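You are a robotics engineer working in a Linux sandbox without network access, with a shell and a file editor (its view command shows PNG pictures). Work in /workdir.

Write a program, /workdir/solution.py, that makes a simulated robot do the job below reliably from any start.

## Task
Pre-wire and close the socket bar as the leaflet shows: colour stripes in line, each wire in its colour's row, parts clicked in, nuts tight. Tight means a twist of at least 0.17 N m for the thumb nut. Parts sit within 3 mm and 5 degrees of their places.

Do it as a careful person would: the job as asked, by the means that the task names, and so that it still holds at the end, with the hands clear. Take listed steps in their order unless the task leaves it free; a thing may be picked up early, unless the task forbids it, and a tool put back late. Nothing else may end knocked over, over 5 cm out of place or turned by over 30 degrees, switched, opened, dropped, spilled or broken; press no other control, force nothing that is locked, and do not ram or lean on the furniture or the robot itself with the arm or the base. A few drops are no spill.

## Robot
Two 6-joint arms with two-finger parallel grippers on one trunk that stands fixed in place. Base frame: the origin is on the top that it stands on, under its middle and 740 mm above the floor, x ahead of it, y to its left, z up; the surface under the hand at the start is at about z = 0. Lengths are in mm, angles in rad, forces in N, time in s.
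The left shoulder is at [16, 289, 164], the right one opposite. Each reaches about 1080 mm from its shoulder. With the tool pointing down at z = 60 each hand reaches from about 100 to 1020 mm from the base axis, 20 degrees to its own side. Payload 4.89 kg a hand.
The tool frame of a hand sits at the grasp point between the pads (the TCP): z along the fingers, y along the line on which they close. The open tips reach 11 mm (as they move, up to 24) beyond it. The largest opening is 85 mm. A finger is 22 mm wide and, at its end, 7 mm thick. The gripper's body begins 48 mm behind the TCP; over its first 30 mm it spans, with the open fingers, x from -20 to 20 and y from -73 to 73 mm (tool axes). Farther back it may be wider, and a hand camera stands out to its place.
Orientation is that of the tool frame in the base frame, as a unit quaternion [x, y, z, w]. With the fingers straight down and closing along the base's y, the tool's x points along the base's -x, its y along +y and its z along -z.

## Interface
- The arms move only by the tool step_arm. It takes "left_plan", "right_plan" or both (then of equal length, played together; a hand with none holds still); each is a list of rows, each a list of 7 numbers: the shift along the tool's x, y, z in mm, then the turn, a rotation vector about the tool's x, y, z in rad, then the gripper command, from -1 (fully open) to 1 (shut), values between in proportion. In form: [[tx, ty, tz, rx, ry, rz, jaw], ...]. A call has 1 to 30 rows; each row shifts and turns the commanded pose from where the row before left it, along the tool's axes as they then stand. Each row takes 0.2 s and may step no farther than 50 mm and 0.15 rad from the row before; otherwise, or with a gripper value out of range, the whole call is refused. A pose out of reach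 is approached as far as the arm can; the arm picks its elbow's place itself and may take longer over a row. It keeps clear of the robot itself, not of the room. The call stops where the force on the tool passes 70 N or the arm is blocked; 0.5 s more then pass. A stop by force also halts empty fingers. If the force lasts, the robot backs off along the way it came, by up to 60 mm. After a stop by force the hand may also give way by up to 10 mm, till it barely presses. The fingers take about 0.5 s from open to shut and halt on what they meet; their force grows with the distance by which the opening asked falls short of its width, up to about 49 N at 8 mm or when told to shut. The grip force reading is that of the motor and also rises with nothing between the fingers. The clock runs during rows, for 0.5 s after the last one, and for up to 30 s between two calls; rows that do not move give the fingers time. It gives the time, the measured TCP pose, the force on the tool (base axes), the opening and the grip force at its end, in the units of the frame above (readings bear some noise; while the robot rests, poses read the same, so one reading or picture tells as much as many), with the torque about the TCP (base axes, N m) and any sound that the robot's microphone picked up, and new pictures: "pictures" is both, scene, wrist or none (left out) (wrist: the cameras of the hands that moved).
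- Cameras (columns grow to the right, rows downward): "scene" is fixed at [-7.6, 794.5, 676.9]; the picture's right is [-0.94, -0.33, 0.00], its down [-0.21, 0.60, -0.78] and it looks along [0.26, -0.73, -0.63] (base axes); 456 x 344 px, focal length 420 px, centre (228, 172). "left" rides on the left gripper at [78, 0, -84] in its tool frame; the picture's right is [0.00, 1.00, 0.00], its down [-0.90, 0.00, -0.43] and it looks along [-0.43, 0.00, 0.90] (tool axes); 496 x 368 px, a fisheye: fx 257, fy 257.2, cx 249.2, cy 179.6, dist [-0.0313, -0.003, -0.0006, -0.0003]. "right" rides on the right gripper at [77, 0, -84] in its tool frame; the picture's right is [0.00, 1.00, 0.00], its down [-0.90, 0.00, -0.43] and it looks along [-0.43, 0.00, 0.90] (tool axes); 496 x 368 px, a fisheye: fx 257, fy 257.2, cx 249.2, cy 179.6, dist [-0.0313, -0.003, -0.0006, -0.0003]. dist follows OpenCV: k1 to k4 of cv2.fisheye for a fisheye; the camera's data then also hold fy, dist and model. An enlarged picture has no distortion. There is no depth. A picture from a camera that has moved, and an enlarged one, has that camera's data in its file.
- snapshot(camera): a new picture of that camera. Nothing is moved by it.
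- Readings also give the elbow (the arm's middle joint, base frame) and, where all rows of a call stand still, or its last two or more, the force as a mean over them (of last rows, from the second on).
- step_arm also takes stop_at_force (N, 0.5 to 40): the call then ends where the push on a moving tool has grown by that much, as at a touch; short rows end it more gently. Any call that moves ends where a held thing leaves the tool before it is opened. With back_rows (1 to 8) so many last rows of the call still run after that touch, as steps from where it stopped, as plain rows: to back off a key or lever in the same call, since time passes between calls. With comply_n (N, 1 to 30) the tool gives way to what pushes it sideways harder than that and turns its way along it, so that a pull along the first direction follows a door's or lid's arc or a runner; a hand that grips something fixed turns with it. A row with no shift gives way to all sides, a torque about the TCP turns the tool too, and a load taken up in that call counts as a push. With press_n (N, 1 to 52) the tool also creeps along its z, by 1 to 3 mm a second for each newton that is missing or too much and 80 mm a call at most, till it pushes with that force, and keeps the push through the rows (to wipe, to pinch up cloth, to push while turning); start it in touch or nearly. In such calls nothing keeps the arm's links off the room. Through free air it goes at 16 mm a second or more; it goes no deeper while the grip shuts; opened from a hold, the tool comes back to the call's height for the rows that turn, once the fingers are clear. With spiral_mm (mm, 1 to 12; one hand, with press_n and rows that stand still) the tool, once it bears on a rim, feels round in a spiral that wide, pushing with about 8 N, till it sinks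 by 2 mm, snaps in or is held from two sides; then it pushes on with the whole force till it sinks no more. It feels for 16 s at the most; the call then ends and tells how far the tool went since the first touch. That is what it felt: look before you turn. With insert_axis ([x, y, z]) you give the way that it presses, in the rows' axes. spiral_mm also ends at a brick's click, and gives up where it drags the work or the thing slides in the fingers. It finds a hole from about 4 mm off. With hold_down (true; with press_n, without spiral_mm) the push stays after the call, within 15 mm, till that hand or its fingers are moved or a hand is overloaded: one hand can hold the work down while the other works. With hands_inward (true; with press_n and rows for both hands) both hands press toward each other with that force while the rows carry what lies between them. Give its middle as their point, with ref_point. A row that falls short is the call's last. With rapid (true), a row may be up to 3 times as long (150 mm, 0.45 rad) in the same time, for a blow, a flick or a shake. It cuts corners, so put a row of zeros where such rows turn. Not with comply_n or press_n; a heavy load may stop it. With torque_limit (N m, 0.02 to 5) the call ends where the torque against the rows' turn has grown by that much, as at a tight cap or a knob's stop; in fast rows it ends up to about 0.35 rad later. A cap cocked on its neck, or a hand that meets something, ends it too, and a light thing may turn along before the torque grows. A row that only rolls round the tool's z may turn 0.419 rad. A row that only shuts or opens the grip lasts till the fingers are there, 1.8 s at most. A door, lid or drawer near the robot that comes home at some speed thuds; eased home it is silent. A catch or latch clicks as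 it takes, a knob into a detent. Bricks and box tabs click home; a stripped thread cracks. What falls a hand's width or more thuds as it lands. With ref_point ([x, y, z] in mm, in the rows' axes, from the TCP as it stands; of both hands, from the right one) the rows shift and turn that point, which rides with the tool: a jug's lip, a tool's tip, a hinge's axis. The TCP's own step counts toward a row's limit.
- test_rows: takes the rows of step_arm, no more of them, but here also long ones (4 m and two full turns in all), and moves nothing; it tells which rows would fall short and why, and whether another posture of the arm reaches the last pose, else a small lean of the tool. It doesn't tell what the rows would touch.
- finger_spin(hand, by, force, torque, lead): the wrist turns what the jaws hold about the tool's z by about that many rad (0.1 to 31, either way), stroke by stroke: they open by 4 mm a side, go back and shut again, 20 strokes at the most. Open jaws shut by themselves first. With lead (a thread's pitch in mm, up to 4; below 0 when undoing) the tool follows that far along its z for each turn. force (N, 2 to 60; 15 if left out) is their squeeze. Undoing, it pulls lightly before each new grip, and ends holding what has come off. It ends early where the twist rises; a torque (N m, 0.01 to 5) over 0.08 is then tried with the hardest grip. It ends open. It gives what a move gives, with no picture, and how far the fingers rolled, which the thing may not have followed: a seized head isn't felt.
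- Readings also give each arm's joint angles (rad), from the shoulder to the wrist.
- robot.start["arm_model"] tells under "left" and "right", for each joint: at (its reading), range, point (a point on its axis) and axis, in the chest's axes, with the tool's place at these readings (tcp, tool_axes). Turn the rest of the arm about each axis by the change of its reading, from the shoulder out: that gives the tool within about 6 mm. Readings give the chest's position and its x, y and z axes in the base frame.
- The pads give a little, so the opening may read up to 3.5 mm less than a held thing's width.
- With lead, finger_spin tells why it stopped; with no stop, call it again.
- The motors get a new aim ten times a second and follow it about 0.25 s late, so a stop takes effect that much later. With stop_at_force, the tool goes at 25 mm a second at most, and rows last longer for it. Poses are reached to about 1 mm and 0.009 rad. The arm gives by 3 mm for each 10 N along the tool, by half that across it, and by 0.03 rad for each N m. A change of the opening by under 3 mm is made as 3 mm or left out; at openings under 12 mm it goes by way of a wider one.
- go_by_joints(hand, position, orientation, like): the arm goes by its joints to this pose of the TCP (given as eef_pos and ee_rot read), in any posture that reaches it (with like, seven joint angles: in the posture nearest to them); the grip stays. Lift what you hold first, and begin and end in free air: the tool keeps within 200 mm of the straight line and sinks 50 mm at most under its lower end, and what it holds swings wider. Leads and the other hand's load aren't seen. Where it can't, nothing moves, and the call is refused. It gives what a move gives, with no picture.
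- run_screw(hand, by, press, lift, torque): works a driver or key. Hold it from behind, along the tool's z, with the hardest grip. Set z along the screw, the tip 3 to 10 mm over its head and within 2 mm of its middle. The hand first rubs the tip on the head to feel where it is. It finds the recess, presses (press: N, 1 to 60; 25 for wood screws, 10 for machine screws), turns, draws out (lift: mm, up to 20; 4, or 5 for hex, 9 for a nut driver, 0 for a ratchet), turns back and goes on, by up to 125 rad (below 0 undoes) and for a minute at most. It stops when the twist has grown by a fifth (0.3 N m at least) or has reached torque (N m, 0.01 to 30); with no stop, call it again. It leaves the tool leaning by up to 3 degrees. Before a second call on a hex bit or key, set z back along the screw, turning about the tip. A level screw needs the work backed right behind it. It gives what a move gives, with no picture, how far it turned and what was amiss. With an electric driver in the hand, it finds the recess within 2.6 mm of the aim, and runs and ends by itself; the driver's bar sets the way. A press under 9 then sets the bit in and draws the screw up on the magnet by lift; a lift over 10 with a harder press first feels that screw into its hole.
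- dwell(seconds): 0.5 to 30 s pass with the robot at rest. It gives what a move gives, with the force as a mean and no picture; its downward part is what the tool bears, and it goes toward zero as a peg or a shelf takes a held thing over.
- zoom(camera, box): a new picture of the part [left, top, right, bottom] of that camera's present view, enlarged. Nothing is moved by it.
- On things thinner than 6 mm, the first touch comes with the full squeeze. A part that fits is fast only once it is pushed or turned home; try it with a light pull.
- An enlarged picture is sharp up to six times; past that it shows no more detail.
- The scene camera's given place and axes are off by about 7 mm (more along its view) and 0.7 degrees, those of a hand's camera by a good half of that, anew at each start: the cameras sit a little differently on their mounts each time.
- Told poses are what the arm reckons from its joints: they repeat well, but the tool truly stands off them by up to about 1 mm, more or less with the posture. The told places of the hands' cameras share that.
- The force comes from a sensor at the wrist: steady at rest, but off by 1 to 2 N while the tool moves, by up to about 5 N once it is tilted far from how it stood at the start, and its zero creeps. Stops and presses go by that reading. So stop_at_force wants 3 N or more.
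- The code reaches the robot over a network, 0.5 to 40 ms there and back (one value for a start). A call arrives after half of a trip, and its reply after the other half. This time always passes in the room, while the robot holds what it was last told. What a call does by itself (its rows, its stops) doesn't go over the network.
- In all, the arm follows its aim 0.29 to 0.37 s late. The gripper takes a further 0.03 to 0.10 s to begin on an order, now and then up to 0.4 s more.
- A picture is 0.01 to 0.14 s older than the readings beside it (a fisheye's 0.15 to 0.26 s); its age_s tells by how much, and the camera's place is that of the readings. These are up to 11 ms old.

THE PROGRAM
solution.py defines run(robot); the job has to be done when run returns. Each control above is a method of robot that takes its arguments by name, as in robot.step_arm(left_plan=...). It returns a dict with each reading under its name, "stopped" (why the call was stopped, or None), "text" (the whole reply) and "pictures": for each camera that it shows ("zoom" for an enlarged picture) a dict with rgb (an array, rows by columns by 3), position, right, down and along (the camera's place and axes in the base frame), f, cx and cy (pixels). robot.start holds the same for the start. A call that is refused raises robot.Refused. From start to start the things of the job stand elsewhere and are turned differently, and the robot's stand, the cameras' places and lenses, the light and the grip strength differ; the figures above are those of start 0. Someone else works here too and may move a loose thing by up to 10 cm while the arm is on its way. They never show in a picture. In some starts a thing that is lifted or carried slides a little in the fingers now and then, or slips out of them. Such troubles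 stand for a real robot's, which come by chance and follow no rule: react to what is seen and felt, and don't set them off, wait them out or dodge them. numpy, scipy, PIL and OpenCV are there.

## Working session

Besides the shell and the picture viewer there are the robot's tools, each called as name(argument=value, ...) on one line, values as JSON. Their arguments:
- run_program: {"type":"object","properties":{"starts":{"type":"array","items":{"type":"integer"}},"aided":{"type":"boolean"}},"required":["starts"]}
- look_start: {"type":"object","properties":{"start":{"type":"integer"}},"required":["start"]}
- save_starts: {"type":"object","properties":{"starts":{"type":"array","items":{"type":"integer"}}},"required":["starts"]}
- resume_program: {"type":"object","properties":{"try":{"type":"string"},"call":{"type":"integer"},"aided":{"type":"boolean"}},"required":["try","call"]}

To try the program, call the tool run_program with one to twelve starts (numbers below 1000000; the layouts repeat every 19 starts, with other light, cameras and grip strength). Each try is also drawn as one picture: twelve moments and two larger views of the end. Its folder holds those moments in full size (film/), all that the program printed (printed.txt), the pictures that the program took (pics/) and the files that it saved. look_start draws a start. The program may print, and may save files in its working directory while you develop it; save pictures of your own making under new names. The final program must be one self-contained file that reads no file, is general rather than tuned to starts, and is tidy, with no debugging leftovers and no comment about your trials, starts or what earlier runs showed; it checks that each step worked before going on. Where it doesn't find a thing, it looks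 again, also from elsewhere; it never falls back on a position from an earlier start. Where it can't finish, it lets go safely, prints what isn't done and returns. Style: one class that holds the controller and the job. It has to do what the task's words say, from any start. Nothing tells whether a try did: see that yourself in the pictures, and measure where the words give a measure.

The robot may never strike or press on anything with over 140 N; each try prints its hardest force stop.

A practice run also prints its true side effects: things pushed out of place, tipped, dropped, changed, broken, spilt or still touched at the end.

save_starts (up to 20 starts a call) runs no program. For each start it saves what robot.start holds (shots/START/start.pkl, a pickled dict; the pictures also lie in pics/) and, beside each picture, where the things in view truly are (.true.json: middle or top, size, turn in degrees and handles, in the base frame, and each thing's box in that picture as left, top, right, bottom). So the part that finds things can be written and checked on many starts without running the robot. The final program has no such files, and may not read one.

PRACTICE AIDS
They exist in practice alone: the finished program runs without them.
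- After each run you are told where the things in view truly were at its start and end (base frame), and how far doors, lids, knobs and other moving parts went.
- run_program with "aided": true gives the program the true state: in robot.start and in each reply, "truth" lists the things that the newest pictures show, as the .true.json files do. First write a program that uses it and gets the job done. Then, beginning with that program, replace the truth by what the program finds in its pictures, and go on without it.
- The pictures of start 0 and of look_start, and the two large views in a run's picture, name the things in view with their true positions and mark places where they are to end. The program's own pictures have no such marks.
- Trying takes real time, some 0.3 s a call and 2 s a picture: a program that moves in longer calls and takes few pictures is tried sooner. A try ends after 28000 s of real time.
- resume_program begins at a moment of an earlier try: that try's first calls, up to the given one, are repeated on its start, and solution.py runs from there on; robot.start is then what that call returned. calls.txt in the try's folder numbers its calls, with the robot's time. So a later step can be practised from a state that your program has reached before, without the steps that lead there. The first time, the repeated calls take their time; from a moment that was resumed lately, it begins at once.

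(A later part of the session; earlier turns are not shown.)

```bash
cd /workdir && cat dev/final.py && cat mk
```

```text
import glob,re,sys,ast
s=''.join(open(f).read() for f in sorted(glob.glob('/workdir/src/[a-y]_*.py')))
s='\n'.join(l for l in s.split('\n') if not re.match(r'\s*(for part in wires: )?self\.(say|save)\(',l))
a='''            if self.bar is None:
                self.prepare()
'''
assert s.count(a)==1
s=s.replace(a,'            self.prepare()\n').rstrip('\n')+'\n\n\ndef run(robot):\n    SocketBarJob(robot).run()\n'
assert 'self.say' not in s and 'self.save' not in s
ast.parse(s)
open(sys.argv[1] if len(sys.argv)>1 else '/workdir/solution.py','w').write(s)
L=s.split('\n'); print(len(L),'lines; long:',[i+1 for i,l in enumerate(L) if len(l)>120])
names=set(re.findall(r'def (\w+)',s))|set(re.findall(r'^([A-Z_]+) =',s,re.M))
print('unused:',[n for n in names if len(re.findall(r'\b'+n+r'\b',s))<2])
#!/bin/bash
# mk full [LIMIT] | mk res RUN CALL [LIMIT] | mk tN
cd /workdir
case $1 in
 full) mkr="Dbg(Spy(robot))"; lim=${2:-99};;
 res) mkr="Dbg.restore(robot,'$2',$3)"; lim=${4:-99};;
 *) cat src/[a-y]_*.py dev/dbg.py dev/$1.py > solution.py; python3 -c "import ast;ast.parse(open('solution.py').read())"; exit;;
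esac
cat src/[a-y]_*.py dev/dbg.py > solution.py
cat >> solution.py <<EOR
def run(robot):
  j=$mkr; del STEPS[$lim:]
  try: j.run()
  except Exception: j.say(traceback.format_exc()); print(traceback.format_exc()[-600:])
EOR
python3 -c "import ast;ast.parse(open('solution.py').read())" && echo built
```

```bash
cd /workdir && python3 dev/final.py && cp solution.py /tmp/final_71.py && sed -n 1,520p solution.py
```

```text
1835 lines; long: []
unused: []
"""Assembles the socket bar: modules, link wires, tail wires, back cover, cable bush, thumb nuts.

Lengths are in mm and poses are 4x4 matrices. Every part has its x axis along the bar, toward the
end with the colour patches, and its z axis up; the red row then lies at +y. The origin of a wire
is at its lower tips, that of any other part in the middle of its top face.
"""
from contextlib import suppress
from dataclasses import dataclass, replace
from itertools import combinations, product

import cv2
import numpy as np
from numpy.linalg import inv, norm
from scipy.ndimage import binary_fill_holes
from scipy.optimize import least_squares
from scipy.spatial.transform import Rotation

HANDS = ("left", "right")
OTHER = {"left": "right", "right": "left"}
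SIDE = {"left": -1, "right": 1}
WRIST_OFFSET = 134.0
CARRY_HEIGHT = 60.0
STIFFNESS = 3.0
OUTWARD_GIVE = 0.045
TURN_GIVE = 0.03
FINGER_ROOM = 11.0
PICK_HOVER = 55.0
NUT_TORQUE = 0.25
ROWS = {"green": 0.0, "red": 15.0, "blue": -15.0}
PLATE_TOP = 20.5
MAT_TOP = -12.5
RACK_TOP = -2.5
LEAFLET_Y = -215.0
PATCH_X = 105.5
WINDOWS_X = (72.0, 24.0, -24.0, -72.0)
LINKS_X = (48.0, 0.0, -48.0)
TAILS_X = 84.0
LABEL_X = -20.0
STUDS_X = (-122.0, 122.0)
SURVEY_X = (400, 250, 80, -90, -260)
STUD_HEIGHT = 53.2
MODULE_TOP = 14.4
COVER_TOP = 41.0
BUSH_TOP = 51.6
NUT_TOP = 56.0
HOLE_X = 12.0
HOLE_DEPTH = 9.5
WIRE_RADIUS = 1.65
CORE_RADIUS = 0.87
CORE_LENGTH = 10.0
LINK_HEIGHT = 28.7
BEND_RADIUS = 5.0
# Turn against the bar, pitch, distance and sideways offset of the views that calibrate a camera.
CALIBRATION_VIEWS = ((-1.6, 0.0, 280, 0), (-1.3, 0.5, 215, -70), (-0.6, -0.15, 215, 0),
                     (0.0, 0.45, 300, -90), (0.6, -0.15, 215, 0), (1.3, 0.5, 215, 70),
                     (1.8, 0.1, 230, 70))


# ---------------------------------------------------------------- geometry

def pose(position=(0, 0, 0), rotvec=(0, 0, 0)):
    result = np.eye(4)
    result[:3, :3] = cv2.Rodrigues(np.array(rotvec, float))[0]
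    result[:3, 3] = position
    return result


def shift(x=0.0, y=0.0, z=0.0):
    return pose((x, y, z))


def upright(position, yaw):
    return pose(position, (0, 0, yaw))


def pointing_down(position, yaw=0.0, pitch=0.0):
    """Tool pose with the fingers down; its camera stands behind it, as seen along yaw."""
    return upright(position, yaw) @ pose(rotvec=(0, np.pi + pitch, 0))


def transform(frame, points):
    return np.asarray(points, float) @ frame[:3, :3].T + frame[:3, 3]


def rotvec_of(frame):
    return Rotation.from_matrix(frame[:3, :3]).as_rotvec()


def yaw_of(frame):
    return np.arctan2(frame[1, 0], frame[0, 0])


def heading_of(tool):
    """The yaw of pointing_down that leads to a tool pose."""
    return np.arctan2(-tool[0, 1], tool[1, 1])


def tilt_of(frame):
    return np.arccos(np.clip(frame[2, 2], -1, 1))


def distance(first, second):
    return norm(first[:3, 3] - second[:3, 3])


def angle_between(first, second):
    return norm(rotvec_of(inv(first) @ second))


def interpolate(start, path, step, turn):
    """Poses from start straight through those of path, no farther apart than a step and a turn."""
    poses = [start]
    for goal in path:
        here = poses[-1]
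        way, spin = goal[:3, 3] - here[:3, 3], rotvec_of(inv(here) @ goal)
        count = int(max(norm(way) / step, norm(spin) / turn)) + 1
        poses += [shift(*(part * way)) @ here @ pose(rotvec=part * spin) for part in np.linspace(0, 1, count + 1)[1:]]
    return poses


def wrap(angle):
    return (angle + np.pi) % (2 * np.pi) - np.pi


def unit(vectors):
    return vectors / norm(vectors, axis=-1, keepdims=True)


# ---------------------------------------------------------------- boxes
# A box is its lowest and its highest corner; a solid is a pose with a stack of boxes in it.

def box(x, y, z):
    """Each axis is given as a range or as a half width."""
    return np.array([(-span, span) if np.isscalar(span) else span for span in (x, y, z)], float).T


def corners(boxes):
    return np.array([corner for each in boxes for corner in product(*each.T)])


def edge_points(each):
    """Points along the edges of a box."""
    return np.vstack([np.linspace(a, b, int(norm(b - a) / 3) + 2)
                      for a, b in combinations(corners([each]), 2) if np.sum(a != b) == 1])


def least_gap(boxes, points):
    """The least distance from boxes to points in their frame; below zero where one is inside."""
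    beyond = np.maximum(boxes[:, None, 0] - points, points - boxes[:, None, 1])
    gaps = norm(np.maximum(beyond, 0), axis=2) + np.minimum(beyond.max(2), 0)
    return gaps.min(initial=100.0)


def room_at(point, solids):
    return min(least_gap(boxes.reshape(-1, 2, 3), transform(inv(frame), [point])) for frame, boxes in solids)


def hidden_by(frame, boxes, eye, points):
    eye, points = transform(inv(frame), eye), transform(inv(frame), points)
    crossings = (boxes[:, :, None] - eye) / (points - eye + 1e-9)
    enter, leave = crossings.min(1).max(2), crossings.max(1).min(2)
    return np.any((enter < leave) & (enter < 1) & (enter > 0), 0)


def arm_length(height):
    """How far from its base an arm can hold its wrist at a height."""
    return 925 - (height - 250) ** 2 / 950


def tip_reach(opening):
    """How far the finger tips stand beyond the TCP."""
    return np.sqrt(57.0 ** 2 - (opening / 2 - 6.2) ** 2) - 33.0


def gripper_boxes(opening, closing_to=85.0):
    """Fingers with the room that they sweep, linkage, body, camera and wrist in the tool frame."""
    shut, inner = min(opening, closing_to) / 2, opening / 2
    tip = tip_reach(2 * shut)
    finger = [(11, 6.5, (tip - 38, tip)), (8, 13.5, (tip - 44, tip - 6.5)),
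              (14, 20, (tip - 44, tip - 39))]
    boxes = [box(x, sorted((s * shut, s * (inner + y))), z) for x, y, z in finger for s in (1, -1)]
    return np.array(boxes + [box(14, inner + 32, (-48, tip - 44)),
                             box(19, min(73, inner + 42), (-60, tip - 55)),
                             box(20, 73, (-100, -48)), box((-56, 100), 20, (-123, -80)),
                             box(45, 45, (-310, -95))])


# ---------------------------------------------------------------- cameras
# A view is a picture with its camera's true pose and the solids that may hide things in it.

def camera_pose(picture):
    result = shift(*picture["position"])
    axes = np.column_stack([picture["right"], picture["down"], picture["along"]])
    result[:3, :3] = Rotation.from_matrix(axes).as_matrix()
    return result


def project(view, points):
    x, y, z = np.moveaxis((points - view["pose"][:3, 3]) @ view["pose"][:3, :3], -1, 0)
    if view.get("model") == "fisheye":
        radius = np.hypot(x, y) + 1e-9
        angle = np.arctan2(radius, z)
        bent = angle * (1 + sum(k * angle ** (2 * i + 2) for i, k in enumerate(view["dist"])))
        x, y = x * bent / radius, y * bent / radius
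    else:
        x, y = x / np.maximum(z, 1), y / np.maximum(z, 1)
    return np.stack([view["cx"] - 0.5 + view["f"] * x,
                     view["cy"] - 0.5 + view.get("fy", view["f"]) * y], -1)


def point_at(view, pixel, height):
    """The point at a height that a pixel of an enlarged picture shows."""
    eye = view["pose"][:3, 3]
    ray = view["pose"][:3, :3] @ (*(pixel - (view["cx"], view["cy"])), view["f"])
    return eye + ray * (height - eye[2]) / ray[2]


def sample(image, pixels):
    pixels = pixels.astype(np.float32)
    return cv2.remap(image, pixels[..., 0], pixels[..., 1], cv2.INTER_LINEAR)


def in_sight(view, points, solids=(), margin=2):
    pixels, size = project(view, points), np.array(view["rgb"].shape[1::-1])
    seen = np.all((pixels > margin) & (pixels < size - 1 - margin), -1)
    for frame, boxes in [*view["solids"], *solids]:
        seen &= ~hidden_by(frame, boxes, view["pose"][:3, 3], points)
    return seen


def pixel_size(view, point):
    return norm(point - view["pose"][:3, 3]) / view["f"]


def rectify(view, plane, half_size, cell):
    """The view laid flat on a plane's xy, black where it shows nothing, and each cell's place."""
    xs, ys = (np.arange(-half, half + cell / 2, cell) for half in half_size)
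    grid = np.stack(np.meshgrid(xs, ys, [0.0]), -1)[:, :, 0]
    points = transform(plane, grid)
    seen = in_sight(view, points.reshape(-1, 3)).reshape(*grid.shape[:2], 1)
    return (sample(view["rgb"], project(view, points)) + np.float32(0.1)) * seen, grid


def covered_by(view, solids):
    """The pixels of a view that lie within the outlines of solids."""
    covered = np.zeros(view["rgb"].shape[:2], np.uint8)
    for frame, each in solids:
        points = transform(frame, edge_points(each))
        points = points[transform(inv(view["pose"]), points)[:, 2] > 20]
        if len(points):
            cv2.fillConvexPoly(covered, cv2.convexHull(project(view, points).astype(np.int32)), 1)
    return covered > 0


def overexposed(channel):
    return np.clip(channel / np.float32(8) - 30.5, 0, 1)


def colour_strength(image, colour):
    red, green, blue = np.moveaxis(np.log(image.astype(np.float32) + 12), -1, 0)
    if colour == "red":
        return np.minimum((red - np.maximum(green, blue)) / 0.38, (red + blue - 2 * green) / 0.5)
    if colour == "blue":
        return np.minimum((blue - red) / 0.62, (blue - green) / 0.18 + overexposed(image[..., 2]))
    return np.minimum((green - red) / 0.55, (green - blue) / 0.12)


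def blobs(mask, grid, smallest, largest):
    """The cells, in plane coordinates, of every patch of the mask whose area is within limits."""
    count, labels, stats, _ = cv2.connectedComponentsWithStats(mask.astype(np.uint8))
    area = stats[:, cv2.CC_STAT_AREA] * (grid[0, 1, 0] - grid[0, 0, 0]) ** 2
    return [grid[labels == i] for i in range(1, count) if smallest <= area[i] <= largest]


# ---------------------------------------------------------------- outlines and their fit
# An outline is an array of rows: a point, the edge's direction there, and a signed radius that is
# zero for a sharp edge and otherwise stands for one flank of a round rod.

def line(start, end, radius=0.0, gap=1.0):
    start, end = np.array(start, float), np.array(end, float)
    count = max(2, int(norm(end - start) / gap))
    points = np.linspace(start, end, count)
    flanks = (radius, -radius) if radius else (0.0,)
    return np.vstack([np.c_[points, np.tile([*unit(end - start), r], (count, 1))] for r in flanks])


def circle(x, y, z, radius, count=16, start=0.0, end=2 * np.pi):
    angle = start + (np.arange(count) + 0.5) * (end - start) / count
    cos, sin, zero = np.cos(angle), np.sin(angle), np.zeros(count)
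    return np.c_[x + radius * cos, y + radius * sin, zero + z, -sin, cos, zero, zero]


def rectangle(x, y, z, length, width, corner=1.5, gap=1.0):
    a, b = length / 2, width / 2
    return np.vstack([line((x - a + corner, y + s * b, z), (x + a - corner, y + s * b, z), gap=gap)
                      for s in (1, -1)] +
                     [line((x + s * a, y - b + corner, z), (x + s * a, y + b - corner, z), gap=gap)
                      for s in (1, -1)])


def rounded(z, length, width, radius):
    """A rectangle round the z axis whose corners are arcs."""
    arcs = [circle(x * (length / 2 - radius), y * (width / 2 - radius), z, radius, 6,
                   i * np.pi / 2, (i + 1) * np.pi / 2)
            for i, (x, y) in enumerate(((1, 1), (-1, 1), (-1, -1), (1, -1)))]
    return np.vstack([rectangle(0, 0, z, length, width, radius - 0.1), *arcs])


def moved(outline, frame):
    return np.c_[transform(frame, outline[:, :3]), outline[:, 3:6] @ frame[:3, :3].T, outline[:, 6]]


def outline_points(view, outline, frame):
    points = transform(frame, outline[:, :3])
    along = outline[:, 3:6] @ frame[:3, :3].T
    across = unit(np.cross(along, points - view["pose"][:3, 3]))
    return points + across * outline[:, 6:], along, across


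def edge_image(view, colour):
    """The smoothed picture, with a further channel that brings out a wire's colour, and its grain."""
    if ("edges", colour) not in view:
        image = np.sqrt(view["rgb"].astype(np.float32) + 8)
        if colour:
            image = np.dstack([0.6 * image, 5 * np.clip(colour_strength(view["rgb"], colour), 0.3, 1.3)])
        image = cv2.GaussianBlur(image, (0, 0), 1.0)
        view["edges", colour] = image, np.median(norm(image[:, 2:] - image[:, :-2], axis=2))
    return view["edges", colour]


def find_edges(view, outline, frame, reach, colour=None):
    """For each outline point: the nearby edge's pixel, its normal in pixels a mm, and its worth."""
    points, along, across = outline_points(view, outline, frame)
    pixels = project(view, points)
    tangent = unit(project(view, points + 0.1 * along) - pixels)
    normal = tangent[:, ::-1] * (1, -1)
    normal *= np.sum((project(view, points + across) - pixels) * normal, 1, keepdims=True)
    step = 0.7 / np.median(norm(normal, axis=1))
    offsets = np.arange(-int(reach / step) - 3, int(reach / step) + 4) * step
    image, grain = edge_image(view, colour)
    profile = sample(image, pixels[:, None] + offsets[:, None] * normal[:, None])
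    rise = profile[:, 2:] - profile[:, :-2]
    slope = norm(rise, axis=2)
    if colour:
        slope *= rise[..., 3] * np.sign(outline[:, 6:]) < 0.05
    offsets = offsets[1:-1]
    peaks = (slope[:, 1:-1] >= slope[:, :-2]) & (slope[:, 1:-1] > slope[:, 2:])
    merit = np.sqrt(slope[:, 1:-1]) * peaks * np.exp(-0.7 * (offsets[1:-1] / reach) ** 2)
    best, index = merit.argmax(1) + 1, np.arange(len(points))
    before, peak, after = slope[index, best - 1], slope[index, best], slope[index, best + 1]
    found = offsets[best] + step * 0.5 * (after - before) / (2 * peak - before - after + 1e-6)
    worth = np.clip(peak / 0.5, 0, 1) * (peak > max(0.1, 2.1 * grain)) * (merit.max(1) > 0)
    return pixels + np.clip(found, -2 * reach, 2 * reach)[:, None] * normal, normal, worth


def edge_errors(view, outline, frame, edges):
    pixels, normal, _ = edges
    miss = project(view, outline_points(view, outline, frame)[0]) - pixels
    return np.sum(miss * normal, 1) / np.sum(normal ** 2, 1)


@dataclass
class Shape:
    """An outline, the boxes with which the thing hides parts of it, and a wire's colour."""
    outline: np.ndarray
    body: np.ndarray = None
    colour: str = None

    def visible(self, view, frame):
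        solids = [] if self.body is None else [(frame, self.body)]
        return self.outline[in_sight(view, outline_points(view, self.outline, frame)[0], solids, 8)]


EVIDENCE = 600.0
FREE = (20, 20, 20, 0.5, 0.5, 0.5)
LEVEL = (20, 20, 20, 0, 0, 0.5)


def fit(views, shape, guess, slack=FREE, reaches=(2.0, 1.0, 0.5), pivot=np.eye(4)):
    """Pose near guess at which a shape lies on the views' edges, and the share of it that does.

    slack tells how far the pose may well differ from guess, along and about the axes of pivot, a
    frame within the shape.
    """
    slack, change = np.array(slack, float), np.zeros(6)
    before, after = guess @ pivot, inv(pivot)

    def placed(values):
        return before @ pose(*(values * slack).reshape(2, 3)) @ after

    def misses(values):
        frame = placed(values)
        return np.concatenate([edge_errors(v, o, frame, e) for (v, o), e in zip(seen, edges)])

    for reach in reaches:
        seen = [(view, shape.visible(view, placed(change))) for view in views]
        seen = [(view, part) for view, part in seen if len(part) > 10]
        if not seen:
            return guess, 0.0
        edges = [find_edges(view, part, placed(change), reach, shape.colour) for view, part in seen]
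        worth = np.concatenate([e[2] for e in edges])
        for widths in reach * np.geomspace(0.8, 0.25, 8).reshape(2, 4):
            errors, step = misses(change), np.zeros(6)
            slopes = np.column_stack([misses(change + nudge) - errors for nudge in 1e-3 * np.eye(6)]) * 1e3
            for width in widths:
                weights = EVIDENCE / len(worth) * worth / (1 + ((errors + slopes @ step) / width) ** 2) ** 2
                weighted = slopes.T * weights
                step = -np.linalg.solve(weighted @ slopes + np.eye(6), weighted @ errors + change)
            change = change + step
    close = max(0.42, pixel_size(views[0], before[:3, 3]))
    matched = (np.abs(misses(change)) < close) & (worth > 0)
    return placed(change), matched.sum() / max(len(matched), 0.2 * len(shape.outline))


# ---------------------------------------------------------------- the parts

@dataclass(eq=False)
class Grip:
    """A tool pose in a part's frame, and the part's width between the pads.

    A grip that isn't firm won't do for the seat; a shallow one wants the tips right on the floor.
    """
    tool: np.ndarray
    width: float
    cost: float
    firm: bool = True
    shallow: bool = False

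    def rolled(self, roll):
        """The tool pose with the closing line tipped by roll; the squeeze sets a block square again."""
        pads = shift(z=tip_reach(self.width) - 6)
        return self.tool @ pads @ pose(rotvec=(roll, 0, 0)) @ inv(pads)


@dataclass(eq=False)
class Kind:
    """A sort of part.

    It has so many equal turns about z and may be laid on the faces that rests turn down. The points
    of hull span what has its shade. Its pose is uncertain by slack and is told by the ball focus. On
    the way to its seat it is sighted at the height hover, may touch from entry on, and has to go
    without force as far as home; then it is pushed with the forces of pushes till it clicks.
    """
    name: str
    shade: str
    extent: np.ndarray
    hull: np.ndarray
    shape: Shape
    grips: list
    focus: tuple
    surround: float
    hover: float
    entry: float
    home: float
    pushes: tuple = (20, 30, 42)
    turns: int = 1
    slack: tuple = FREE
    rests: tuple = ((0, 0, 0),)

    @property
    def is_wire(self):
        return self.shade in ROWS

    def equal_poses(self, place):
        return [place @ upright((0, 0, 0), 2 * np.pi * i / self.turns) for i in range(self.turns)]

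    def resting(self, place, yaw, rest):
        """Pose of the part as it lies with its middle over a point of the floor."""
        turned = pose(rotvec=rest)
        points = transform(turned, corners([self.extent]))
        return upright(place, yaw) @ shift(*-points.mean(0)[:2], -points[:, 2].min()) @ turned


@dataclass(eq=False)
class Part:
    """A part, with the close views that have measured it where it lies and the grips tried on it."""
    kind: Kind
    pose: np.ndarray
    views: tuple = ()
    tried: tuple = ()

    @property
    def racked(self):
        return self.kind.is_wire and tilt_of(self.pose) < 0.2 and self.pose[2, 3] < PLATE_TOP - 5

    @property
    def middle(self):
        return transform(self.pose, self.kind.extent.mean(0))


def grips(centre, width, yaws, depths, offsets=(0,), cost=0.0, firm=True):
    """Grips from all sides round a closing line through centre; the tips pass it by a depth."""
    leans = np.r_[-0.13, 0.13, np.radians(np.arange(-180, 180, 15))]
    return [Grip(pointing_down(centre, yaw, lean) @ shift(offset, 0, depth - tip_reach(width)), width,
                 cost + depths.index(depth) + 0.1 * abs(offset), firm)
            for yaw, lean, depth, offset in product(yaws, leans, depths, offsets)]


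def shallow_grips(height, width, yaws, leans):
    """Grips on a lying wire: only the pads' end or, with the fingers leaning, a corner passes its axis."""
    options = []
    for yaw, side, lean in product(yaws, (1, -1), np.radians(leans)):
        tool = pointing_down((0, 0, 0), yaw, side * (np.pi / 2 - lean))
        corner = transform(tool, (11 * side * np.sign(lean), 0, tip_reach(width)))
        place = transform(upright((0, 0, height), yaw), (-0.4 * side, 0, 0))
        options.append(Grip(shift(*(place - corner)) @ tool, width, 4 + 2 * (lean != 0), shallow=True))
    return options


def ring(radius, heights, count=12):
    return np.vstack([circle(0, 0, z, radius, count)[:, :3] for z in heights])


def link_outline():
    straight, bend = HOLE_X - BEND_RADIUS, LINK_HEIGHT - BEND_RADIUS
    parts = [line((-straight, 0, LINK_HEIGHT), (straight, 0, LINK_HEIGHT), WIRE_RADIUS, 0.7)]
    angle = np.linspace(0.1, np.pi / 2 - 0.1, 8)
    sin, cos, zero = np.sin(angle), np.cos(angle), np.zeros(8)
    for s in (1, -1):
        parts += [line((s * HOLE_X, 0, CORE_LENGTH + 1.5), (s * HOLE_X, 0, bend), WIRE_RADIUS),
```

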